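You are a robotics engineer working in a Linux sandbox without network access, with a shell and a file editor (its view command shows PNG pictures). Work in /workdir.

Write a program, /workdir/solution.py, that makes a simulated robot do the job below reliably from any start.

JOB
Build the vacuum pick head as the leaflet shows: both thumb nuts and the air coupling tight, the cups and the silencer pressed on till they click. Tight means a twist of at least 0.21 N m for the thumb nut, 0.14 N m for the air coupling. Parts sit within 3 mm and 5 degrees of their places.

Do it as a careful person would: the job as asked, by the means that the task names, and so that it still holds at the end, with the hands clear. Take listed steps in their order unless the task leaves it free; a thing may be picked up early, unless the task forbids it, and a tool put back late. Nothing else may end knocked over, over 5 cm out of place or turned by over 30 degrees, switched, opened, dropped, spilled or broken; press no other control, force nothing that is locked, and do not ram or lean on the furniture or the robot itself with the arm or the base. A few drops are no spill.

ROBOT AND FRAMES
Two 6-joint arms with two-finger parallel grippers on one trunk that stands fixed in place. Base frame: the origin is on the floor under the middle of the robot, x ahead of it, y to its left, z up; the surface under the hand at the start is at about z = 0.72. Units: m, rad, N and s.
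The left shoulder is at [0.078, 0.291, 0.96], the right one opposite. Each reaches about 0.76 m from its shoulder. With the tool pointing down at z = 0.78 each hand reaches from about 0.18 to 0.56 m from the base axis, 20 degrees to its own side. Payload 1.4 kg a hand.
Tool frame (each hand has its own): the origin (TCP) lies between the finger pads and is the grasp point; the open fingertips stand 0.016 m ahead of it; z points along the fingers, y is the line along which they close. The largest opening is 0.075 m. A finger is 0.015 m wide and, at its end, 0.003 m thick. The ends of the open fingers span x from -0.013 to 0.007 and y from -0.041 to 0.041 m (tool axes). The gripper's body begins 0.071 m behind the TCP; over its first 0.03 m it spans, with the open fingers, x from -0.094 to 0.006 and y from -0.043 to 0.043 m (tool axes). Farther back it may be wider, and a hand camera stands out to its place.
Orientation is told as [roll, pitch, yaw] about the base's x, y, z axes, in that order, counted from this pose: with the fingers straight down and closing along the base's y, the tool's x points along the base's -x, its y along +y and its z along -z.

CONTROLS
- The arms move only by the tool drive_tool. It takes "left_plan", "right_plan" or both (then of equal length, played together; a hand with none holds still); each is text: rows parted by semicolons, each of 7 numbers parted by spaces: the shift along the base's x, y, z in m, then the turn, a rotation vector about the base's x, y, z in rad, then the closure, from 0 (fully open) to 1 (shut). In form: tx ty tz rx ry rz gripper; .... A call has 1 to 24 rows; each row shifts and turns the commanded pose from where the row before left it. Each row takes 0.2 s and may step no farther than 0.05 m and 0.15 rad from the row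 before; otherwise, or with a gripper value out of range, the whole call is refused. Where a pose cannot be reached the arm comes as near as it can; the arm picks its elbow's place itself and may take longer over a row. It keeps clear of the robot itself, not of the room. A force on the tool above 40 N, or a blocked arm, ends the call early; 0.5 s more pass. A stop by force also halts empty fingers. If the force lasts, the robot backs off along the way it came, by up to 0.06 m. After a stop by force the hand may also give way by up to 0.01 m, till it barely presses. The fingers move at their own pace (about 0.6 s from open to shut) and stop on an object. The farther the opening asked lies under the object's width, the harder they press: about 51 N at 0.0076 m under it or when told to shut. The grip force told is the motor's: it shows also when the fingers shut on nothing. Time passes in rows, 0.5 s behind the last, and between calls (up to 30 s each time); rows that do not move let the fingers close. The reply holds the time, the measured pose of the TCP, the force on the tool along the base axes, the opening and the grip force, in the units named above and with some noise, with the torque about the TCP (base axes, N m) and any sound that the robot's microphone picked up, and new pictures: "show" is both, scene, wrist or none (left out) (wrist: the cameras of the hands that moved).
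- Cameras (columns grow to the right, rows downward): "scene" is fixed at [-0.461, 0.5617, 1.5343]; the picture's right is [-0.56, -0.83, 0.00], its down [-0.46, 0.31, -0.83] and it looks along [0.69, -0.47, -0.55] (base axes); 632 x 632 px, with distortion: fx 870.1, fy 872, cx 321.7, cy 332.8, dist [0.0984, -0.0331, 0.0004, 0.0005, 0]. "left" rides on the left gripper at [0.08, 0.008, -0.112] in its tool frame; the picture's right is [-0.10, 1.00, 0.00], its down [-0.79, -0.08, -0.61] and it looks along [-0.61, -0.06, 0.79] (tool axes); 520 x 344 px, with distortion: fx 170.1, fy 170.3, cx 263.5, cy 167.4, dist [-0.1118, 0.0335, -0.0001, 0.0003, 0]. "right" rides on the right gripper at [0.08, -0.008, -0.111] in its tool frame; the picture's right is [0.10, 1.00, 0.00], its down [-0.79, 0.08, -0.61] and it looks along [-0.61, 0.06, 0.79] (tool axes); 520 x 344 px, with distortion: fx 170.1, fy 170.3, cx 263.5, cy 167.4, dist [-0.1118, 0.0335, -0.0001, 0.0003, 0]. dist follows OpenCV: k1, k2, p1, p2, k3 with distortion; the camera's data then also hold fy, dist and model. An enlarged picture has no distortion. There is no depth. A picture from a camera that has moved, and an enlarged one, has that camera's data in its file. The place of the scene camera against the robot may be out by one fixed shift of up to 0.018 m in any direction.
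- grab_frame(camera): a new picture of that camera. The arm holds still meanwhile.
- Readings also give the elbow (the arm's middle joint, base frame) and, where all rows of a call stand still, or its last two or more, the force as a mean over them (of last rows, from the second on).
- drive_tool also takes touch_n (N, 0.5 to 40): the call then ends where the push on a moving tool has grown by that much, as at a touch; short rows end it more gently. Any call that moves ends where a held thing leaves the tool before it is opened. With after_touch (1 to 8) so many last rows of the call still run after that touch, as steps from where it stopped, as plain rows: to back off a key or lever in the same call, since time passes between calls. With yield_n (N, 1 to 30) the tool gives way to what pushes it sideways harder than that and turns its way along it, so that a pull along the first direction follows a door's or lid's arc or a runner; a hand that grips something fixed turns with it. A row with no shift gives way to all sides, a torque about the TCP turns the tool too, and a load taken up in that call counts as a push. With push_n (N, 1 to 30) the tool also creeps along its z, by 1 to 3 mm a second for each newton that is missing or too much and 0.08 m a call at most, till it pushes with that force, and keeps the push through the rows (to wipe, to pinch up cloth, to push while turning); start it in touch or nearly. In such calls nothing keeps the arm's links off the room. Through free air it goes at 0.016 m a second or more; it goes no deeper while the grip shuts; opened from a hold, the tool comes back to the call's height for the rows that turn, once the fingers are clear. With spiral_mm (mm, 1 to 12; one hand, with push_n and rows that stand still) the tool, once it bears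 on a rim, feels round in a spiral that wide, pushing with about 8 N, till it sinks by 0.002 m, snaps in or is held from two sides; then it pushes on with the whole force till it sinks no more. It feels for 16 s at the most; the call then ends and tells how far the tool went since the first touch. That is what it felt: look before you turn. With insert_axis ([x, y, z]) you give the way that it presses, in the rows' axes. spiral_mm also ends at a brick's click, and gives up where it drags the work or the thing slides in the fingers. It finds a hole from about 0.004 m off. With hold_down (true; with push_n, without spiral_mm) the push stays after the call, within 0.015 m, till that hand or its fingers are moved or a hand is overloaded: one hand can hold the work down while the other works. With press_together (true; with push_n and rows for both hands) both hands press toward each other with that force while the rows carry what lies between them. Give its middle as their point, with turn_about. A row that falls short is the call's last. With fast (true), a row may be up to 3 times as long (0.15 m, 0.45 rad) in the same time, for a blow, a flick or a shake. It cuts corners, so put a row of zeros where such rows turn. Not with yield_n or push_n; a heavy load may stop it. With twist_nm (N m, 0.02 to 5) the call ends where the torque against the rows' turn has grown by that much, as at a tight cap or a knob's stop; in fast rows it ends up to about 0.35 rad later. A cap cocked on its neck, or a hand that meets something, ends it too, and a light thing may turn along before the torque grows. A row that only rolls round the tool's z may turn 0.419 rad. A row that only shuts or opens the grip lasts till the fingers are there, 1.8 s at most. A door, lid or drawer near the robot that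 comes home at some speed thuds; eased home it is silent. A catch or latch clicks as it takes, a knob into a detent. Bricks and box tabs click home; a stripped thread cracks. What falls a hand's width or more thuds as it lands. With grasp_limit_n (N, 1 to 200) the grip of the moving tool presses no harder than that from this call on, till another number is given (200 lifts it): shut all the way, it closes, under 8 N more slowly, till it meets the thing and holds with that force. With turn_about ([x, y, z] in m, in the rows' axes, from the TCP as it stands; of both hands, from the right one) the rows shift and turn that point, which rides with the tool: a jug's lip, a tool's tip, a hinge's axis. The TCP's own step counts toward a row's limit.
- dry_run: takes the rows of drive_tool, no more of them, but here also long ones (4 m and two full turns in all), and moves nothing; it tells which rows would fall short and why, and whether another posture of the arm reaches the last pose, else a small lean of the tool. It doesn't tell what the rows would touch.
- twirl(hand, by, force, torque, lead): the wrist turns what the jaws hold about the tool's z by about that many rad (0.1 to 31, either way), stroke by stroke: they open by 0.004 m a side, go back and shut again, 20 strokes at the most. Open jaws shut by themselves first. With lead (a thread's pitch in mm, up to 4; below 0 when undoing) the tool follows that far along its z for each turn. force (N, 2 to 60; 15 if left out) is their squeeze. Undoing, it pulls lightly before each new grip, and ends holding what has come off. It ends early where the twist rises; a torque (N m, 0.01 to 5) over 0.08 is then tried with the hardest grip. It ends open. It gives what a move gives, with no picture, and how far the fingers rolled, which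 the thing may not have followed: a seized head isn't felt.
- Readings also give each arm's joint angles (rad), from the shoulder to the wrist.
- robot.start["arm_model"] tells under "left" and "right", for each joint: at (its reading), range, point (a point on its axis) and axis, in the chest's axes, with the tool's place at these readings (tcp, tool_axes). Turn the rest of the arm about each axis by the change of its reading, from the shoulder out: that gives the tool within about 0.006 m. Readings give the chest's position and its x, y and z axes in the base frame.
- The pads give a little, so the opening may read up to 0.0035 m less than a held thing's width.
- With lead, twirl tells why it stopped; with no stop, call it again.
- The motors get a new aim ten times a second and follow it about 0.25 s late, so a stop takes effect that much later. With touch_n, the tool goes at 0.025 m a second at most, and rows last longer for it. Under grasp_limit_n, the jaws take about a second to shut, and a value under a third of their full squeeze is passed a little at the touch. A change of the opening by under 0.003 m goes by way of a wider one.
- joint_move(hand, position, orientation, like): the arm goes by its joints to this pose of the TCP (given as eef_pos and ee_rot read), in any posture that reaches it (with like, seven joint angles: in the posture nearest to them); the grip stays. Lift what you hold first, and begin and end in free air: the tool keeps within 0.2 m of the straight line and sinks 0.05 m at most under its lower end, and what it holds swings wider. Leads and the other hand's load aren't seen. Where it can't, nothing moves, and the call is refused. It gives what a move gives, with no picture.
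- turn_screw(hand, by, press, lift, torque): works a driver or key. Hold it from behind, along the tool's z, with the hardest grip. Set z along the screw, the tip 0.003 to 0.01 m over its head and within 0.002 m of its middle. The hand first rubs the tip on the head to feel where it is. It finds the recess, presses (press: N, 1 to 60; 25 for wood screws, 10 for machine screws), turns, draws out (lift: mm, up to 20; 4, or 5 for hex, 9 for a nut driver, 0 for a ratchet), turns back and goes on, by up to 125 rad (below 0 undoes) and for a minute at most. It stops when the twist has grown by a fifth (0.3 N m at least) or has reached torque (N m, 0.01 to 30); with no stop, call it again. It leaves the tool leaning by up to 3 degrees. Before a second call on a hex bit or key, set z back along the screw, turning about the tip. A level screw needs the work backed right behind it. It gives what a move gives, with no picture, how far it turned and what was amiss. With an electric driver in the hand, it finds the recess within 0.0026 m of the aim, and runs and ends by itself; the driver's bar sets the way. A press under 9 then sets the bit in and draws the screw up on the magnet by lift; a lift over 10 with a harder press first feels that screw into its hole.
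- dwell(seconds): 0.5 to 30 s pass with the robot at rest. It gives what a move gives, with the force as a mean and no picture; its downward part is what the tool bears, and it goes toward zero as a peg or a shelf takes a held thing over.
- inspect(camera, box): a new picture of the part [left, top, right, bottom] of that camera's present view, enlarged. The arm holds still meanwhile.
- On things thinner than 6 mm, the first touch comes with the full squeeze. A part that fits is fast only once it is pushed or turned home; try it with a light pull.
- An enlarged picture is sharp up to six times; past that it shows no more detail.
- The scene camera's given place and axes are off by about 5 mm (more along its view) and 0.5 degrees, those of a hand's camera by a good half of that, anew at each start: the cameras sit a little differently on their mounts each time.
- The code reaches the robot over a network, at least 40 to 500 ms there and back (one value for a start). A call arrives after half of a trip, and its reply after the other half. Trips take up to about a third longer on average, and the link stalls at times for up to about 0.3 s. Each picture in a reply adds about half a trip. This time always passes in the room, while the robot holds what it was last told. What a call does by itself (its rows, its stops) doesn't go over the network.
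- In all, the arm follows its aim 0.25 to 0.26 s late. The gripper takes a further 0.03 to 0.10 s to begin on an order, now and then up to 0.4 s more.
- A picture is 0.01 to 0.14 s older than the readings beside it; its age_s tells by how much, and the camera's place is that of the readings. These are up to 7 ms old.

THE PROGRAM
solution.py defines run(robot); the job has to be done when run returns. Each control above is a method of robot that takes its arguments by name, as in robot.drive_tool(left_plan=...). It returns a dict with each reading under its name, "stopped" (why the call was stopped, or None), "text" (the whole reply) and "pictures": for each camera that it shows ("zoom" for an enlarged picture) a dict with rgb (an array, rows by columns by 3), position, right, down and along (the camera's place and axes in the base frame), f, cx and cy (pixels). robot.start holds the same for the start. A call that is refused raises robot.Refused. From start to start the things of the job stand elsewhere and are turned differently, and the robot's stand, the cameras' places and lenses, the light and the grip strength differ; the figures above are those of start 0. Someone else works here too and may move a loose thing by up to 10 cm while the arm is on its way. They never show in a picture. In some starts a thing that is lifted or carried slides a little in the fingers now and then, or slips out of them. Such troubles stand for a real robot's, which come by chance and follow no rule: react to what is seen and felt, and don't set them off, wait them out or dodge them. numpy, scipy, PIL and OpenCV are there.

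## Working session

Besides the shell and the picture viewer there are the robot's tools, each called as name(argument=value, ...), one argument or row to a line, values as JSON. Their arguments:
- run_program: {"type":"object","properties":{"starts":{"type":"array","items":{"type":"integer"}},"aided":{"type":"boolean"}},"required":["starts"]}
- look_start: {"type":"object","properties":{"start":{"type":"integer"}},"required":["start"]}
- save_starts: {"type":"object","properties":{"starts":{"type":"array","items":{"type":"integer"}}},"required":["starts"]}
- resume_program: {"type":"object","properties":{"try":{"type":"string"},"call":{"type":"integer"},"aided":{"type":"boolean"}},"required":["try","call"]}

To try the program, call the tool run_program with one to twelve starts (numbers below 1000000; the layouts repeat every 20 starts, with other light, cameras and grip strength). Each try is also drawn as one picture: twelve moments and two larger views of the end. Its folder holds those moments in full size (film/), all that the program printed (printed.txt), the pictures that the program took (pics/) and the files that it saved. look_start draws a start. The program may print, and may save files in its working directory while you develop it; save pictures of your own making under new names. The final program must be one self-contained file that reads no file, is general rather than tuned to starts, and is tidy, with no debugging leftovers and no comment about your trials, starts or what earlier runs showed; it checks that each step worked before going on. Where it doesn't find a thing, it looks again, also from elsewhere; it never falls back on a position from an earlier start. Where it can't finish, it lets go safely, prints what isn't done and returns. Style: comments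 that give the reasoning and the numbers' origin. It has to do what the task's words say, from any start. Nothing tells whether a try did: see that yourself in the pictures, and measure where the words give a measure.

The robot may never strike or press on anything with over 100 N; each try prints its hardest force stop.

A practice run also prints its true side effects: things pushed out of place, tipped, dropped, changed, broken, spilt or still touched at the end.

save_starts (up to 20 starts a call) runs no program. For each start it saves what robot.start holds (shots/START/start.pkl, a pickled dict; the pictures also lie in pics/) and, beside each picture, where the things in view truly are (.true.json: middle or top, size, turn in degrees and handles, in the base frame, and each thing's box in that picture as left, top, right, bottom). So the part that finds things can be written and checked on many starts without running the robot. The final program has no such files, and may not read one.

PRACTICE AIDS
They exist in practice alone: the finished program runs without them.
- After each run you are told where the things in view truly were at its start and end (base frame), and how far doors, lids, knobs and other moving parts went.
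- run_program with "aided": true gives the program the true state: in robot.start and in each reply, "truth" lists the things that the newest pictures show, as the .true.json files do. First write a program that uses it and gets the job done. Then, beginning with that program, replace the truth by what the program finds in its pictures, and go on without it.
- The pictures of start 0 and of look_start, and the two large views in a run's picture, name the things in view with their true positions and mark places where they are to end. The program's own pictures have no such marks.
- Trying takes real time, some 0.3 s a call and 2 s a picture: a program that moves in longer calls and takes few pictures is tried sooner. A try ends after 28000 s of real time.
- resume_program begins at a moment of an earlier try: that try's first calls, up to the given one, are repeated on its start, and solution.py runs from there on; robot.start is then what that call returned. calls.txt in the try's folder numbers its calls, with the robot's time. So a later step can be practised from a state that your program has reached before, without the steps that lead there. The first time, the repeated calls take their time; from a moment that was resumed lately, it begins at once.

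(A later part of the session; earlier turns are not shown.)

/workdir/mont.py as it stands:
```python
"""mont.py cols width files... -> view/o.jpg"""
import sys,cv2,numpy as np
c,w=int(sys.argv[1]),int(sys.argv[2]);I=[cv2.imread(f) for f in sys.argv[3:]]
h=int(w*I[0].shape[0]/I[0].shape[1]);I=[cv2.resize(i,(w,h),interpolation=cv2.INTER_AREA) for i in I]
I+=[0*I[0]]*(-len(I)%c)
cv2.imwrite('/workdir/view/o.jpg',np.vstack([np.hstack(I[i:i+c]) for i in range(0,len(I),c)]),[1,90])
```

```bash
cd /workdir && ls runs/024_start0/pics | head; cat runs/024_start0/pics/*.json | head -c 1500; echo; python3 - <<'E'
import pickle
L=pickle.load(open('runs/024_start0/log.pkl','rb'))
print([l['reply'] for l in L if l and l['name']=='inspect'][0].keys())
print([l['reply'] for l in L if l and l['name']=='inspect'][0]['text'])
E
python3 mont.py 2 780 runs/020_start0/v0103* runs/020_start0/v0111* runs/020_start0/v0130* runs/020_start0/v0050*
```

```text
063_zoom.json
063_zoom.png
072_zoom.json
072_zoom.png
076_zoom.json
076_zoom.png
{"position": [0.3676, 0.2949, 0.898], "right": [0.1891, 0.982, 0.0022], "down": [0.6153, -0.1202, 0.7791], "along": [0.7652, -0.1459, -0.6269], "f": 822.0, "cx": 272.7, "cy": 396.6, "age_s": 0.027}{"position": [0.3642, 0.2951, 0.9116], "right": [0.1899, 0.9818, -0.0071], "down": [0.6468, -0.1196, 0.7533], "along": [0.7387, -0.1477, -0.6577], "f": 948.2, "cx": 251.6, "cy": 223.7, "age_s": 0.03}{"position": [0.3226, 0.1016, 0.8916], "right": [0.7317, 0.6816, -0.0082], "down": [0.4334, -0.4559, 0.7774], "along": [0.5261, -0.5724, -0.629], "f": 659.9, "cx": 254.0, "cy": 255.2, "age_s": 0.028}
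dict_keys(['stopped', 'text', '4.83 times; it has an f, cx and cy of its own', 'truth'])
4.83 times; it has an f, cx and cy of its own
```

View /workdir/view/o.jpg

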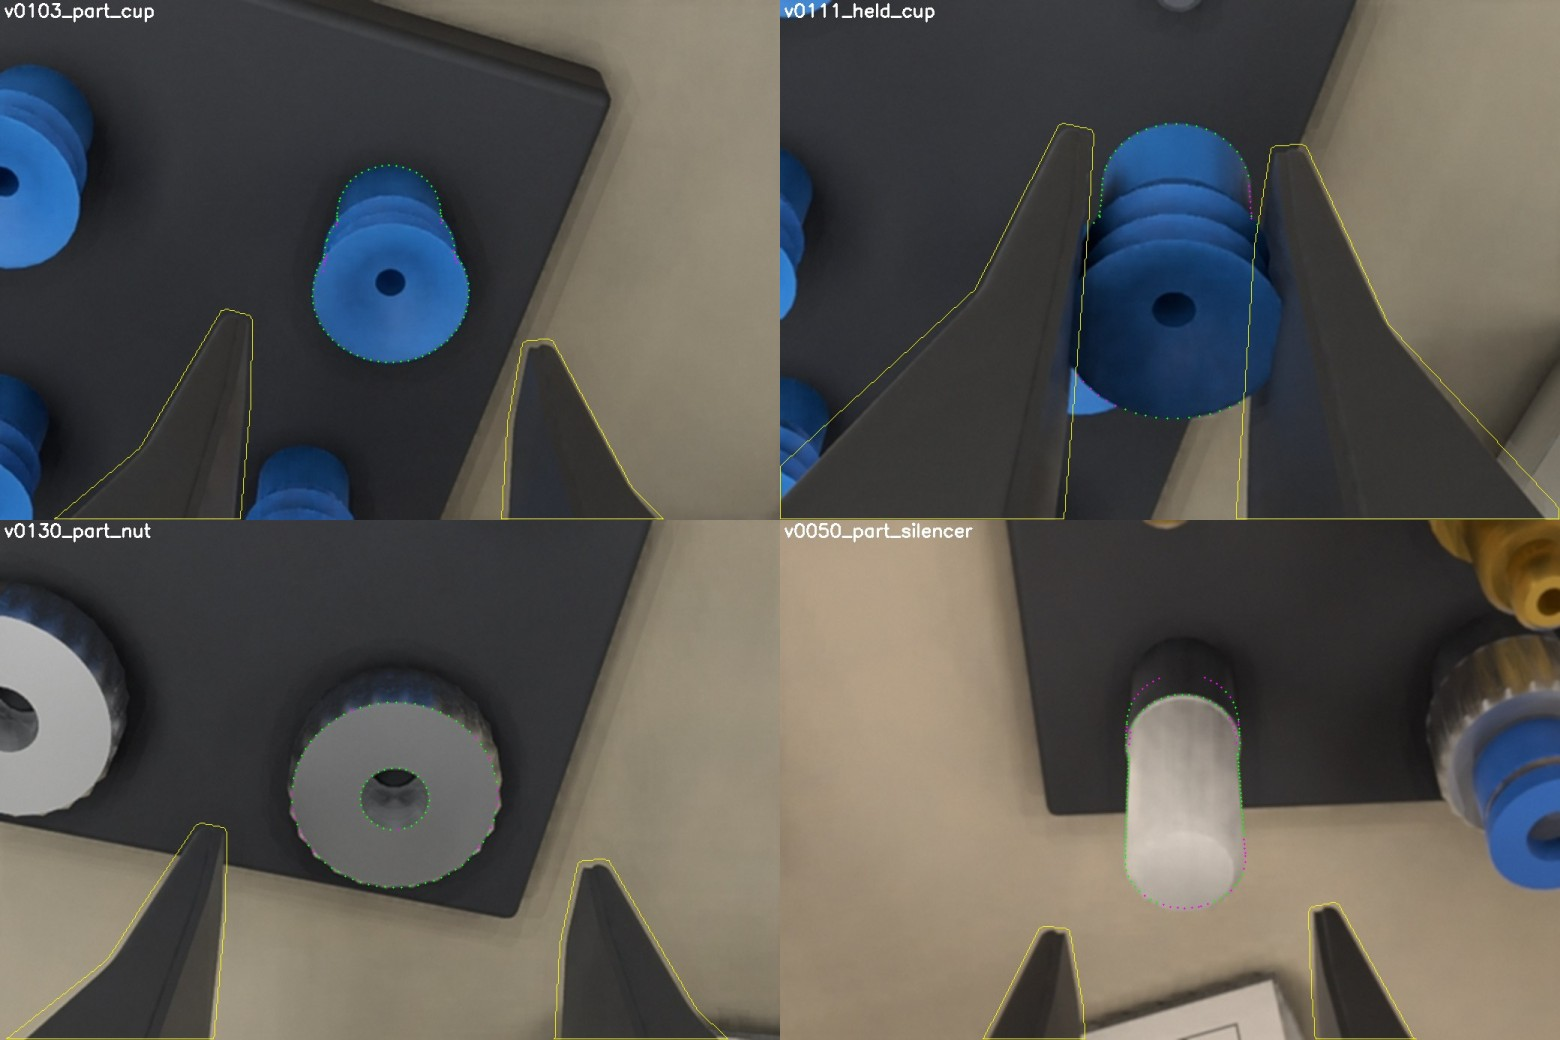

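```bash
cd /workdir && ls && wc -l src/*.py dev/common.py && cat src/p10_geometry.py src/p20_arm.py
```

```text
build.py
dev
mont.py
pics
runs
shots
solution.py
src
start0
view
   89 src/p10_geometry.py
  259 src/p20_arm.py
  174 src/p30_vision.py
  159 src/p35_models.py
   84 src/p40_eyes.py
  118 src/p45_bench.py
  211 dev/common.py
 1094 total
import math

import cv2
import numpy as np
from scipy.ndimage import map_coordinates
from scipy.spatial.transform import Rotation

MM = 0.001
DEG = math.pi / 180
UP = np.array([0.0, 0.0, 1.0])
DOWN = np.diag([-1.0, 1.0, -1.0])  # the tool's axes at roll = pitch = yaw = 0
inv = np.linalg.inv
norm = np.linalg.norm


# ---------------------------------------------------------------- poses (4 x 4 matrices)

def turn(vector):
    """Rotation matrix of a rotation vector."""
    return cv2.Rodrigues(np.asarray(vector, float))[0]


def turn_of(matrix):
    """Rotation vector of a rotation matrix."""
    return Rotation.from_matrix(matrix).as_rotvec()


def squared(axes):
    """The rotation matrix nearest to axes that were told with few digits."""
    return Rotation.from_matrix(axes).as_matrix()


def pose(place=(0, 0, 0), axes=None):
    result = np.eye(4)
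    result[:3, 3] = place
    if axes is not None:
        result[:3, :3] = axes
    return result


def flat_pose(x, y, z, yaw):
    return pose((x, y, z), turn(UP * yaw))


def nudge(frame, step):
    """The frame after a step (shift, turn) along and about its own axes."""
    return frame @ pose(step[:3], turn(step[3:]))


def step_between(first, second):
    """The step for which nudge(first, step) is second."""
    change = inv(first) @ second
    return np.r_[change[:3, 3], turn_of(change[:3, :3])]


def gap(first, second):
    """The shift and turn from one pose to another, in the base's axes."""
    return np.r_[second[:3, 3] - first[:3, 3], turn_of(second[:3, :3] @ first[:3, :3].T)]


def shifted(frame, shift):
    """The frame moved along the base's axes."""
    return pose(frame[:3, 3] + shift, frame[:3, :3])


def carry(frame, points):
    return np.asarray(points) @ frame[:3, :3].T + frame[:3, 3]


def unit(vectors):
    return vectors / np.maximum(norm(vectors, axis=-1, keepdims=True), 1e-12)


def wrap(angle):
    return (angle + math.pi) % (2 * math.pi) - math.pi


def heading(vector):
    return math.atan2(vector[1], vector[0])


def tool_axes(yaw, lean):
    """Fingers down with the closing line level, then leant to point toward yaw."""
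    return turn(UP * yaw) @ turn((0, -lean, 0)) @ DOWN


def spread(shift, angle):
    """Covariance of a step, from standard deviations in mm and degrees (one or three each)."""
    return np.diag(np.r_[np.ones(3) * shift * MM, np.ones(3) * angle * DEG] ** 2)
# ---------------------------------------------------------------- the arms

TABLE = 0.72  # the frame that all estimates share is tied to the table at this height
JOINTS = [0, 1, 3, 4, 5, 6]  # the third of the seven readings belongs to no real joint
FULL_OPENING = 75 * MM

# How the true joints differ from the motors' readings, fitted to pictures of the manifold.
SAG = np.array([0, -2.6, 0.1, -6.5, -7.4, 0]) * DEG  # per metre of the hand's lever about the joint
HAND_WEIGHT_AT = np.array([-44, 0, -130]) * MM
BACKLASH = np.array([2.3, 0, 0, 0, 1.4, 0.65]) * 1e-3  # rad to either side
BACKLASH_TRAVEL = 0.003  # rad that the motor goes from the middle of the play to its end
STIFFNESS = np.array([80, 80, 80, 10, 10, 10])  # N m per rad that a command leads its joint


class Trouble(Exception):
    """A step that could not be done."""


class Linkage:
    """Kinematics of one arm, as its motors read it."""

    def __init__(self, start, side):
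        model = start["arm_model"][side]
        chest = np.array(start["chest position"])
        self.zero = np.array(model["at"])[JOINTS]
        self.points = np.array(model["point"])[JOINTS] + chest
        self.axes = unit(np.array(model["axis"])[JOINTS])
        self.low, self.high = np.array(model["range"])[JOINTS].T
        self.tool = pose(chest + model["tcp"], squared(np.transpose(model["tool_axes"])))
        self.foot = self.points[0]
        self.mirror = -np.sign(self.axes[0, 2])  # the right arm counts its swivels the other way

    def forward(self, joints):
        """The tool's pose, and the Jacobian of its shift and turn in base axes."""
        frame = np.eye(4)
        axes, points = np.empty((6, 3)), np.empty((6, 3))
        for i, angle in enumerate(joints - self.zero):
            axes[i], points[i] = frame[:3, :3] @ self.axes[i], carry(frame, self.points[i])
            spin = turn(self.axes[i] * angle)
            frame = frame @ pose(self.points[i] - spin @ self.points[i], spin)
        frame = frame @ self.tool
        return frame, np.vstack([np.cross(axes, frame[:3, 3] - points).T, axes.T])

    def inverse(self, target, joints=None):
        """The joint angles for a pose with the elbow up, or None if it is out of reach."""
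        if joints is None:
            bearing = heading(target[:3, 3] - 0.2 * target[:3, 2] - self.foot)
            roll = wrap(heading(target[:3, 1]) - 90 * DEG - bearing)
            joints = np.array([-self.mirror * bearing, 0.7, 1.4, 0.8, 1.57, self.mirror * roll])
        joints = joints.copy()
        for _ in range(20):
            frame, jacobian = self.forward(joints)
            miss = gap(frame, target)
            if np.abs(miss).max() < 1e-6:
                return joints
            change = jacobian.T @ np.linalg.solve(jacobian @ jacobian.T + 1e-6 * np.eye(6), miss)
            joints += change * min(1, 0.4 / np.abs(change).max())
            joints[2] = max(joints[2], 0.3)  # the elbow is straight at 0.24 rad
        return None

    def slack(self, joints):
        """How far (rad) the posture is from a joint's stop or from a stretched elbow."""
        return min((joints - self.low).min(), (self.high - joints).min(), (joints[2] - 0.45) / 2)


class Belief:
    """A Kalman filter over what is unknown about both arms and the manifold's place.

    Each arm has 15 numbers: six joint offsets, the shift of its foot, and a small rest of the
    tool's pose that is forgotten as the arm moves. The last three are the manifold's x, y and yaw.
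    """

    ARM = np.r_[np.array([1.5, 0.4, 0.6, 2, 3.5, 3]) * DEG, np.array([8, 4, 3]) * MM, [0.5 * MM] * 3, [0.15 * DEG] * 3]
    MANIFOLD = slice(30, 33)

    def __init__(self):
        self.mean = np.zeros(33)
        self.mean[[1, 16]] = -1.1 * DEG  # the shoulder always hangs that much beside its reading
        self.cov = np.diag(np.r_[self.ARM, self.ARM, 1, 1, 1] ** 2)

    def fade(self, part, keep, deviations):
        """Keeps that share of some numbers and makes up the rest with fresh doubt."""
        self.mean[part] *= keep
        self.cov[part] *= keep
        self.cov[:, part] *= keep
        self.cov[part, part] += np.diag(np.square(deviations)) * (1 - keep ** 2)

    def update(self, effect, expected, step, information):
        """Takes in a fitted pose: effect maps the state to it, expected was its covariance before."""
        shared = self.cov @ effect.T
        self.mean += shared @ np.linalg.solve(expected, step)
        self.cov -= shared @ information @ np.linalg.solve(np.eye(6) + expected @ information, shared.T)
        self.cov = (self.cov + self.cov.T) / 2

    @property
    def manifold(self):
        x, y, yaw = self.mean[self.MANIFOLD]
        return flat_pose(x, y, TABLE + MANIFOLD_HEIGHT, yaw)

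    def place_manifold(self, frame, shift, angle):
        """Starts afresh on the manifold's place, with that doubt in mm and degrees."""
        self.fade(self.MANIFOLD, 0, [shift * MM, shift * MM, angle * DEG])
        self.mean[self.MANIFOLD] = frame[0, 3], frame[1, 3], heading(frame[:3, 0])


class Arm:
    """Moves one hand by its true pose, which is the reading corrected by the belief."""

    def __init__(self, robot, side, belief):
        self.robot, self.side, self.belief = robot, side, belief
        self.sign = 1 if side == "left" else -1
        self.part = slice(0, 15) if side == "left" else slice(15, 30)
        self.linkage = Linkage(robot.start, side)
        self.joints = np.array(robot.start[side + "_joint angles"])[JOINTS]
        self.play = np.zeros(6)  # where each joint is in its backlash, -1 to 1
        self.lead = np.zeros(6)  # by how much the command leads each joint
        self.closure = 0.0
        self.read(robot.start)
        self.command = self.joints.copy()

    def read(self, reply):
        value = lambda name: reply[f"{self.side}_{name}"]
        told = pose(value("eef_pos"), Rotation.from_euler("xyz", value("ee_rot")).as_matrix() @ DOWN)
        # The pose is told with more digits than the joint angles.
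        rounded = np.array(value("joint angles"))[JOINTS]
        joints = self.linkage.inverse(told, rounded)
        joints = rounded if joints is None else joints
        moved = joints - self.joints
        self.joints = joints
        self.play = np.clip(self.play + moved / BACKLASH_TRAVEL, -1, 1)
        self.opening = value("gripper_width")
        self.force = np.array(reply.get(f"{self.side}_mean force", value("force")))
        self.moment = np.array(value("moment"))
        way = np.abs(moved).sum()
        first = self.part.start
        self.belief.fade(slice(first + 9, first + 15), math.exp(-way / 0.6), Belief.ARM[9:])
        self.belief.fade(slice(first, first + 6), 1 - 1e-4 * min(way, 1), Belief.ARM[:6])

    def true_pose(self, joints, errors=None, play=0):
        errors = self.belief.mean[self.part] if errors is None else errors
        frame, jacobian = self.linkage.forward(joints)
        lever = jacobian[2] + np.cross(jacobian[3:].T, frame[:3, :3] @ HAND_WEIGHT_AT)[:, 2]
        frame = self.linkage.forward(joints + errors[:6] + SAG * lever - BACKLASH * play)[0]
        return nudge(shifted(frame, errors[6:9]), errors[9:])

    @property
    def pose(self):
        return self.true_pose(self.joints, play=self.play)

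    def joints_for(self, target, guess=None, play=0):
        """The readings at which the tool truly has this pose, or None."""
        joints = self.linkage.inverse(target, guess) if guess is None else guess
        for _ in range(3):
            if joints is None:
                return None
            joints = self.linkage.inverse(self.linkage.forward(joints)[0] @ inv(self.true_pose(joints, play=play)) @ target, joints)
        return joints

    def reach(self, target):
        joints = self.joints_for(target)
        if joints is None or self.linkage.slack(joints) < -0.06:
            raise Trouble(f"the {self.side} hand cannot reach {target[:3, 3].round(3)}")
        return joints

    def call(self, name, **arguments):
        reply = getattr(self.robot, name)(**arguments)
        LOG(self, name, arguments, reply)  #DBG
        self.stopped = reply["stopped"] or ("out of reach" if "out of reach" in reply["text"] else None)
        return reply

    def drive(self, path, opening=None, still=0, **options):
        """Commands the joints along a path, one row to each of its postures."""
        if opening is not None:
            self.closure = float(np.clip(1 - opening / FULL_OPENING, 0, 1))
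        corners = [self.command] + list(path)
        path = corners[:1] + [joints for a, b in zip(corners, corners[1:]) for joints in self.between(a, b, 0.048)]
        path += path[-1:] * still
        frames = [self.linkage.forward(joints)[0] for joints in path]
        rows = [" ".join(f"{v:.6f}" for v in (*gap(a, b), self.closure)) for a, b in zip(frames, frames[1:])]
        for first in range(0, len(rows), 24):
            reply = self.call("drive_tool", **{self.side + "_plan": ";".join(rows[first:first + 24])}, **options)
            self.command = path[min(first + 24, len(rows))]
            self.read(reply)
            if self.stopped:
                self.command = self.joints.copy()
                break
        return reply

    def between(self, first, last, stride):
        """Postures from one to another whose rows keep within the stride and the limit on turns."""
        count = 1
        while True:
            path = np.linspace(first, last, count + 1)
            frames = [self.linkage.forward(joints)[0] for joints in path]
            steps = np.array([gap(a, b) for a, b in zip(frames, frames[1:])])
            excess = max(norm(steps[:, :3], axis=1).max() / stride, norm(steps[:, 3:], axis=1).max() / 0.135)
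            if excess <= 1:
                return list(path[1:])
            count = max(count + 1, int(count * excess))

    def route(self, targets, stride):
        """Postures along straight lines through true poses; the joints share out the turning."""
        path, joints, place = [], self.joints, self.pose[:3, 3]
        for target in targets:
            leg = self.between(joints, self.reach(target), stride)
            for count, posture in enumerate(leg, 1):
                frame = self.true_pose(posture)
                frame[:3, 3] = place + (target[:3, 3] - place) * count / len(leg)
                straight = self.joints_for(frame, posture)
                if straight is not None and self.linkage.slack(straight) > 0:
                    posture = straight
                path += self.between(joints, posture, stride * 1.1)
                joints = posture
            place = target[:3, 3]
        return path

    def move(self, *targets, stride=0.04, **options):
        """Goes through the poses; the arm comes to rest some millimetres off the last."""
        path = np.array(self.route(targets, stride))
        path += (self.command - self.joints) * np.linspace(1, 0, len(path) + 1)[1:, None]
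        reply = self.drive(path, **options)
        self.lead = 0.7 * (self.command - self.joints)
        return reply

    def correct(self, target, stride=0.01, **options):
        """A short step to the pose, with the command leading by what the joints have trailed so far.

        Every move ends with a fresh scatter of about 0.6 mm, so the lead is a running mean.
        """
        joints = self.joints_for(target, self.joints, self.play)
        if joints is None:
            raise Trouble(f"the {self.side} hand cannot reach {target[:3, 3].round(3)}")
        reply = self.drive(self.between(self.command, joints + self.lead, stride), **options)
        self.lead += 0.45 * (self.command - self.joints - self.lead)
        return reply

    def settle(self, target, within, tries=4, **options):
        """Corrects till the tool is that near the pose across, and twice that along the vertical."""
        for _ in range(tries):
            miss = gap(self.pose, target)
            if norm(miss[:2]) < within and abs(miss[2]) < 2 * within:
                return
            self.correct(target, still=1, **options)

    def effort(self, force, point, torque=(0, 0, 0)):
        """The lead of the joints' commands with which the hand puts that force on a point."""
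        frame, jacobian = self.linkage.forward(self.joints)
        return jacobian.T @ np.r_[force, torque + np.cross(point - self.pose[:3, 3], force)] / STIFFNESS

    def relax(self, **options):
        """Takes the command back to where the arm is, so that it no longer presses."""
        self.lead = np.zeros(6)
        return self.drive(self.between(self.command, self.joints, 0.025), **options)

    def grip(self, opening, **options):
        return self.drive([], opening=opening, still=2, **options)

    def rest(self):
        self.read(self.call("dwell", seconds=0.5))
```

```bash
cd /workdir && cat src/p30_vision.py src/p35_models.py
```

```text
# ---------------------------------------------------------------- pictures and edge fitting

# Colours are divided by the table's, which takes out the light and the camera's cast. Each
# channel below is then zero on the table and high on one kind of thing.
LIGHT, METAL, BRASS, RED, BLUE = range(5)
CHANNELS = np.array([[1 / 3, 1 / 3, 1 / 3], [-1, 0, 1], [0, 1, -1], [1, -4 / 3, 1 / 3], [-4 / 3, 0, 1]], np.float32)


def camera_pose(picture):
    return pose(picture["position"], squared(np.c_[picture["right"], picture["down"], picture["along"]]))


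def table_tint(rgb):
    """The table's colour: the median of all that is beige in a wide view."""
    colours = rgb.reshape(-1, 3) + 1.0
    red, green, blue = colours.T
    beige = (red > 70) & (red < 250) & (blue > 0.55 * red) & (blue < 0.86 * red) & (green > 0.75 * red) & (green > blue)
    return np.median(colours[beige], axis=0)


class Shot:
    """An enlarged picture. Its mask marks what hides the things that are looked for."""

    def __init__(self, picture, tint):
        self.rgb = picture["rgb"]
        self.focal, self.centre = picture["f"], np.array([picture["cx"], picture["cy"]])
        image = self.rgb.astype(np.float32) / np.float32(tint)
        self.channels = np.moveaxis(cv2.GaussianBlur(image, (0, 0), 0.7) @ CHANNELS.T, 2, 0)
        self.mask = np.zeros(self.rgb.shape[:2], np.uint8)

    def pixels(self, points):
        """Where points of the camera's frame show."""
        return points[..., :2] / np.maximum(points[..., 2:], 0.01) * self.focal + self.centre

    def cover(self, mask, points, margin=3):
        """Marks the convex hull of points of the camera's frame."""
        points = points[points[:, 2] > 0.02]
        if len(points) > 2:
            hull = cv2.convexHull(self.pixels(points).round().astype(np.int32))
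            cv2.fillConvexPoly(mask, hull, 1)
            cv2.polylines(mask, [hull], True, 1, 2 * margin)

    def sample(self, channel, pixels):
        """A channel's values at pixels; not a number outside the picture."""
        channel = np.broadcast_to(channel, pixels.shape[:-1])
        return map_coordinates(self.channels, [channel, pixels[..., 1], pixels[..., 0]], order=1, cval=np.nan)


def edge_points(points, tangents, outward, channel, rise):
    """Rows that describe edges: rise is 1 where the channel rises outward, -1 where it falls, else 0."""
    count = len(points)
    return np.c_[points, np.broadcast_to(tangents, (count, 3)), np.broadcast_to(outward, (count, 3)),
                 np.broadcast_to(channel, count), np.broadcast_to(rise, count)]


NO_EDGES = np.zeros((0, 11))


def circle_edges(centre, radius, channel, rise, count=24):
    """A level circle, given in mm."""
    angles = np.arange(count) * 2 * math.pi / count
    outward = np.c_[np.cos(angles), np.sin(angles), np.zeros(count)]
    return edge_points((centre + radius * outward) * MM, np.cross(UP, outward), outward, channel, rise)


def line_edges(first, last, outward, channel, rise, pitch=3):
    """A straight edge, given in mm."""
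    first, last = np.array(first, float), np.array(last, float)
    count = max(1, int(norm(last - first) / pitch))
    share = (np.arange(count)[:, None] + 0.5) / count
    return edge_points((first + share * (last - first)) * MM, unit(last - first), outward, channel, rise)


def moved_edges(frame, edges):
    axes = frame[:3, :3].T
    return np.c_[carry(frame, edges[:, :3]), edges[:, 3:6] @ axes, edges[:, 6:9] @ axes, edges[:, 9:]]


def unmasked(shot, frame, edges, mask):
    """The edges that lie in the picture and are not hidden."""
    pixels = shot.pixels(carry(frame, edges[:, :3]))
    return edges[map_coordinates(mask, pixels[:, ::-1].T, order=0, cval=1) == 0]


def edge_normals(shot, frame, edges):
    """The edges' pixels, and their outward normals in the picture."""
    seen = moved_edges(frame, edges)
    pixels = shot.pixels(seen[:, :3])
    along = unit(shot.pixels(seen[:, :3] + 1e-4 * seen[:, 3:6]) - pixels)
    normals = np.c_[along[:, 1], -along[:, 0]]
    outward = shot.pixels(seen[:, :3] + 1e-4 * seen[:, 6:9]) - pixels
    return pixels, normals * np.where((outward * normals).sum(axis=1) < 0, -1, 1)[:, None]


def nearest_steps(shot, edges, pixels, normals, reach):
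    """Along each normal, the offset of the best step within reach, and whether there is one."""
    offsets = np.arange(-reach - 1.5, reach + 1.6, 0.5)
    values = shot.sample(edges[:, 9:10], pixels[:, None] + offsets[:, None] * normals[:, None])
    slopes = np.nan_to_num(values[:, 2:] - values[:, :-2])
    slopes = np.where(edges[:, 10:] == 0, np.abs(slopes), slopes * edges[:, 10:])
    before, here, after = slopes[:, :-2], slopes[:, 1:-1], slopes[:, 2:]
    offsets = offsets[2:-2]
    peaks = np.where((here >= before) & (here >= after), here, 0)
    best = np.arange(len(edges)), (peaks / (1 + (offsets / reach) ** 2)).argmax(axis=1)
    between = 0.25 * (before[best] - after[best]) / np.minimum(before[best] - 2 * here[best] + after[best], -1e-6)
    return offsets[best[1]] + np.clip(between, -0.5, 0.5), peaks[best] > 0.012  # the grain stays below that


class Fit:
    """The pose (in the camera's frame) at which a model's edges lie on the picture's.

    model(frame) gives the edges that show at that pose. The search along the edges' normals
    narrows through the reaches (pixels), and the guess with its covariance counts as a prior.
    """

    def __init__(self, shot, guess, cov, model, reaches, start=None):
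        self.frame = guess if start is None else start
        self.information, self.hits, self.share = np.zeros((6, 6)), 0, 0.0
        prior = inv(cov)
        for reach in reaches:
            edges = model(self.frame)
            if len(edges) < 8:
                return
            pixels, normals = edge_normals(shot, self.frame, edges)
            offsets, found = nearest_steps(shot, edges, pixels, normals, reach)
            targets = pixels + normals * offsets[:, None]
            for _ in range(3):
                points = carry(self.frame, edges[:, :3])
                pixels = shot.pixels(points)
                misses = ((targets - pixels) * normals).sum(axis=1)
                by_shift = np.c_[normals * shot.focal, -((pixels - shot.centre) * normals).sum(axis=1)]
                by_shift = by_shift / np.maximum(points[:, 2:], 0.01) @ self.frame[:3, :3]
                jacobian = np.c_[by_shift, np.cross(edges[:, :3], by_shift)]
                weights = found / (1 + (2.5 * misses / reach) ** 2) ** 2
                information = jacobian.T @ (jacobian * weights[:, None])
                pull = jacobian.T @ (weights * misses) - prior @ step_between(guess, self.frame)
                self.frame = nudge(self.frame, np.linalg.solve(information + prior, pull))
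        self.edges, self.good = edges, found & (np.abs(misses) < 1.2)
        self.information, self.hits, self.share = information, int(self.good.sum()), self.good.mean()
        self.cov = inv(information + prior)
        self.pixels = pixels  #DBG


def search_plane(shot, plane, edges, span, yaws, cell):
    """The level pose, near that of the plane, where a flat model's edges agree best with the picture.

    The picture is redrawn as seen from straight above, so that a shift is a plain correlation.
    Returns the mean agreement (up to 1) and the pose in the camera's frame.
    """
    half = int(norm(edges[:, :2], axis=1).max() / cell) + 2
    grid = np.arange(-half - int(span / cell), half + int(span / cell) + 1) * cell
    x, y = np.meshgrid(grid, grid)
    source = shot.pixels(carry(plane, np.stack([x, y, 0 * x], axis=-1))).astype(np.float32)
    redraw = lambda image: cv2.remap(image, source, None, cv2.INTER_LINEAR)
    valid = cv2.erode(redraw(1 - shot.mask), np.ones((5, 5)))
    slopes = {}
    for channel in np.unique(edges[:, 9]).astype(int):
        above = cv2.GaussianBlur(redraw(shot.channels[channel]), (0, 0), 1.3)
        slope = np.dstack([cv2.Sobel(above, -1, 1, 0), cv2.Sobel(above, -1, 0, 1)]) / 8
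        strong = 0.04 if channel == LIGHT else 0.02  # slopes beyond this count all the same
        slopes[channel] = slope * (valid / (norm(slope, axis=2) + strong))[..., None]
    best = -1, None
    for yaw in yaws:
        turned = moved_edges(flat_pose(0, 0, 0, yaw), edges)
        columns, rows = (turned[:, :2] / cell).round().astype(int).T + half
        agreement = 0
        for channel, slope in slopes.items():
            template = np.zeros((2 * half + 1, 2 * half + 1, 2), np.float32)
            np.add.at(template, (rows, columns), turned[:, 6:8] * turned[:, 10:] * (turned[:, 9:10] == channel))
            agreement += cv2.matchTemplate(slope.astype(np.float32), template, cv2.TM_CCORR)
        _, value, _, (column, row) = cv2.minMaxLoc(agreement)
        if value / len(edges) > best[0]:
            best = value / len(edges), plane @ flat_pose(grid[column + half], grid[row + half], 0, yaw)
    return best
# ---------------------------------------------------------------- the things, measured in pictures (mm)

class Turned:
    """A turned part. Its frame stands in the middle of its lower end, with z along its axis.

    profile: (z, radius, channel) from the bottom up; the channel belongs to the stretch below.
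    rings: (z, radius, channel, rise) of circles that show from above.
    """

    def __init__(self, name, profile, rings, grip_radius, grip_from):
        self.name = name
        self.heights, self.radii = np.array([row[:2] for row in profile], float).T * MM
        self.channels = [row[2] for row in profile]
        self.length, self.radius = self.heights[-1], self.radii.max()
        self.grip_radius, self.grip_from = grip_radius * MM, grip_from * MM
        self.rings = np.vstack([NO_EDGES] + [circle_edges((0, 0, z), r, *look, count=int(8 + 5 * r))
                                             for z, r, *look in rings])
        angles = np.arange(12) * math.pi / 6
        self.hull = np.array([(r * math.cos(a), r * math.sin(a), z)
                              for z, r in zip(self.heights, self.radii) for a in angles])

    def blocked(self, points, eye, both_ways):
        """Whether the lines of sight through these points pass through the part."""
        lengths = np.arange(-40 if both_ways else 1, 40, 0.7) * MM
        line = points[:, None] + lengths[:, None] * unit(eye - points)[:, None]
        room = np.interp(line[..., 2], self.heights, self.radii, left=0, right=0)
        return (np.hypot(line[..., 0], line[..., 1]) < room - 0.15 * MM).any(axis=1)

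    def edges(self, eye):
        """The outline and the rings, as seen from a point of the part's own frame."""
        corners = np.c_[np.r_[0, self.radii, 0], np.r_[self.heights[0], self.heights, self.length]]
        runs = np.diff(corners, axis=0)
        faces = unit(np.c_[runs[:, 1], -runs[:, 0]])  # outward normals, as (radial, axial)
        channels = self.channels + self.channels[-1:]
        rows = []
        for i, ((radial, axial), run) in enumerate(zip(faces, runs)):
            # A face turns away from the eye along two lines.
            if radial > 0.05:
                count = max(1, int(norm(run) / MM))
                r, z = (corners[i] + run * (np.arange(count)[:, None] + 0.5) / count).T
                cosine = (r - axial * (eye[2] - z) / radial) / max(norm(eye[:2]), 1e-6)
                r, z, cosine = (v[np.abs(cosine) < 1] for v in (r, z, cosine))
                for side in (-1, 1):
                    angles = heading(eye) + side * np.arccos(cosine)
                    out = np.c_[np.cos(angles), np.sin(angles), 0 * angles]
                    rows.append((out * r[:, None] + UP * z[:, None], out * radial + UP * axial, channels[i]))
            # A rim is an outline where just one of its two faces is seen.
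            if i and runs[i - 1, 0] * run[1] > runs[i - 1, 1] * run[0]:
                r, z = corners[i]
                angles = np.arange(0, 2 * math.pi, MM / r)
                out = np.c_[np.cos(angles), np.sin(angles), 0 * angles]
                points = out * r + UP * z
                below, above = (out * a + UP * b for a, b in faces[i - 1:i + 1])
                facing = [((eye - points) * normal).sum(axis=1, keepdims=True) for normal in (below, above)]
                rim = (facing[0] * facing[1] < 0)[:, 0]
                outward = unit(below * np.abs(facing[1]) + above * np.abs(facing[0]))
                rows.append((points[rim], outward[rim], channels[i if radial > 0.05 else i - 1]))
        outline = np.vstack([NO_EDGES] + [
            edge_points(points, unit(np.cross(outward, eye - points)), outward, channel, 0 if channel == LIGHT else -1)
            for points, outward, channel in rows if channel is not None])
        rings = self.rings[self.rings[:, 2] < eye[2]]
        return np.vstack([outline[~self.blocked(outline[:, :3], eye, True)],
                          rings[~self.blocked(rings[:, :3] + 0.2 * MM * UP, eye, False)]])


STEM = Turned("stem", [(0, 4.4, BRASS), (1.5, 5.9, BRASS), (4.5, 5.9, BRASS), (12, 5.9, None), (20, 5.9, BRASS),
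                       (20, 9, BRASS), (24, 9, BRASS), (24, 5.8, BRASS), (44.6, 5.8, BRASS), (46, 4.3, BRASS),
                       (46, 3.3, BRASS), (50, 3.3, BRASS), (50, 3.65, BRASS), (52.7, 3.65, BRASS), (54, 2.5, BRASS)],
              [(54, 1.5, LIGHT, 1)], grip_radius=5.5, grip_from=26.5)
CUP = Turned("cup", [(0, 7.4, BLUE), (10, 7.4, BLUE), (11, 6.2, BLUE), (13.5, 8.8, BLUE), (16, 6.2, BLUE),
                     (18.5, 8.8, BLUE), (21, 6.2, BLUE), (24, 10, BLUE)],
             [(20.5, 2, BLUE, 1)], grip_radius=9, grip_from=4)
NUT = Turned("nut", [(0, 9.3, None), (4, 9.3, None), (4, 13.7, None), (14.2, 13.7, None), (15, 13.2, None)],
             [(15, 4.4, LIGHT, 0), (15, 13.2, LIGHT, 0)], grip_radius=14, grip_from=4)
COUPLING = Turned("coupling", [(0, 6, None), (8, 6, None), (8, 12.8, LIGHT), (21, 12.8, LIGHT), (22, 12, None),
                               (22, 8.6, None), (23, 8.6, None), (33.5, 8.6, BLUE), (34.5, 8.6, None), (34.5, 6, None),
                               (36.2, 6, None), (36.2, 9, BLUE), (40, 9, BLUE)],
                  [(40, 4, BLUE, 0)], grip_radius=13, grip_from=11)
SILENCER = Turned("silencer", [(0, 3, None), (1, 3.9, None), (12, 3.9, None), (12, 8.5, LIGHT), (17, 8.5, LIGHT),
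                               (17, 8, None), (46.3, 8, LIGHT), (48, 6.5, LIGHT)],
                  [(17.2, 8, LIGHT, -1)], grip_radius=8, grip_from=20)

# The manifold's frame lies in the middle of its bar's top face, x along the bar, the block at -y.
MANIFOLD_HEIGHT = 34 * MM
HOLES = [-80, -48, -16, 16, 48, 80]
STUDS = [-126, 126]
AIR_IN, EXHAUST = (-32, -52), (32, -52)
MANIFOLD_OUTLINE = [(142, 20), (-142, 20), (-142, -20), (-54, -20), (-54, -72), (54, -72), (54, -20), (142, -20)]


def outline_edges(corners, channel, rise):
    corners = [np.r_[corner, 0.0] for corner in corners]
    return np.vstack([line_edges(a, b, np.cross(unit(b - a), UP), channel, rise)
                      for a, b in zip(corners, corners[1:] + corners[:1])])


MANIFOLD_EDGES = np.vstack([circle_edges((x, 0, 0), 6.4, LIGHT, 1) for x in HOLES] + [
    circle_edges((*AIR_IN, 0), 6.4, LIGHT, 1), circle_edges((*EXHAUST, 0), 4.43, LIGHT, 1, 18),
    circle_edges((*AIR_IN, 0.2), 16.05, BLUE, -1, 32), circle_edges((*AIR_IN, 0.2), 13.86, BLUE, 1, 32),
    outline_edges(MANIFOLD_OUTLINE, METAL, -1)])

STUD = Turned("stud", [(0, 8, None), (4, 8, None), (4, 4, None), (24, 4, None)], [], grip_radius=4, grip_from=8)


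class Keeper:
    """The red plate. Its frame lies in the middle of its lower face, x along it."""

    name = "keeper"
    size = np.array([282, 30, 8])
    length, radius = 8 * MM, 15 * MM  # its height and half its width
    grip_radius, grip_from = 15 * MM, 0.0
    hull = np.array([(x, y, z) for x in (-141, 141) for y in (-15, 15) for z in (0, 8)]) * MM
    holes = np.vstack([circle_edges((x, 0, 8), 6.9 if x in HOLES else 4.9, RED, 1, 20) for x in HOLES + STUDS])

    def edges(self, eye):
        """The holes and the outline, which runs along the foot of those sides that face the eye."""
        corners = np.array([(141, 15, 0), (-141, 15, 0), (-141, -15, 0), (141, -15, 0)], float)
        rows = [self.holes]
        for a, b in zip(corners, np.roll(corners, -1, axis=0)):
            outward = np.cross(unit(b - a), UP)
            height = UP * (0 if (eye - a * MM) @ outward > 0 else 8)
            rows.append(line_edges(a + height, b + height, outward, RED, -1))
        return np.vstack(rows)


KEEPER = Keeper()

# A finger's outline as its camera sees it: x, the distance outward from the pad, and z of the tool.
FINGER = np.array([(-44, 2.1, -26), (-21, 0.3, -1.5), (-5.3, 0, 15.1), (5.7, 0.1, 15.4), (6.1, 2.7, 15.5),
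                   (6, 5.5, 0.4), (5.9, 7.8, -12), (5.8, 18.8, -38.2)])
FINGER_ROOT = np.array([(6, 0, -70), (6, 36, -70), (-90, 0, -70), (-90, 30, -70)])


def finger_points(points, opening, side):
    """Points of one finger in the tool's frame, in mm."""
    return (points + (0, opening / MM / 2, 0)) * (1, side, 1)


def finger_edges(opening):
    rows = []
    for side in (-1, 1):
        corners = finger_points(FINGER, opening, side)
        outward = [(0, -side, 0)] * 3 + [(0, 0, 1)] + [(0, side, 0)] * 3
        rows += [line_edges(a, b, out, LIGHT, 1, pitch=1) for a, b, out in zip(corners, corners[1:], outward)]
    return np.vstack(rows)


def hand_points(opening):
    """Points over the fingers, the gripper's body and the camera, in the tool's frame."""
    finger = []
    for z in np.r_[np.arange(15.5, -20, -3), np.arange(-24, -72, -8)]:
        thick = np.interp(-z, [-15.5, -0.4, 12, 38, 70], [3, 5.5, 7.8, 18.8, 36])
        far = np.interp(-z, [-15.5, 1.5, 70], [-5.3, -21, -90])
        for x in np.linspace(6, far, 6):
            finger += [(x, 0, z), (x, thick * np.interp(-x, [10, 60], [1, 0.6]), z)]
    fingers = [finger_points(np.array(finger), opening, side) for side in (-1, 1)]
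    body = [(x, y, -71) for x in np.linspace(-94, 6, 6) for y in np.linspace(-50, 50, 6)]
    camera = [(x, y, z) for x in (55, 85, 115) for y in (-32, 0, 32) for z in (-145, -120, -95)]
    return np.vstack(fingers + [body, camera]) * MM
```

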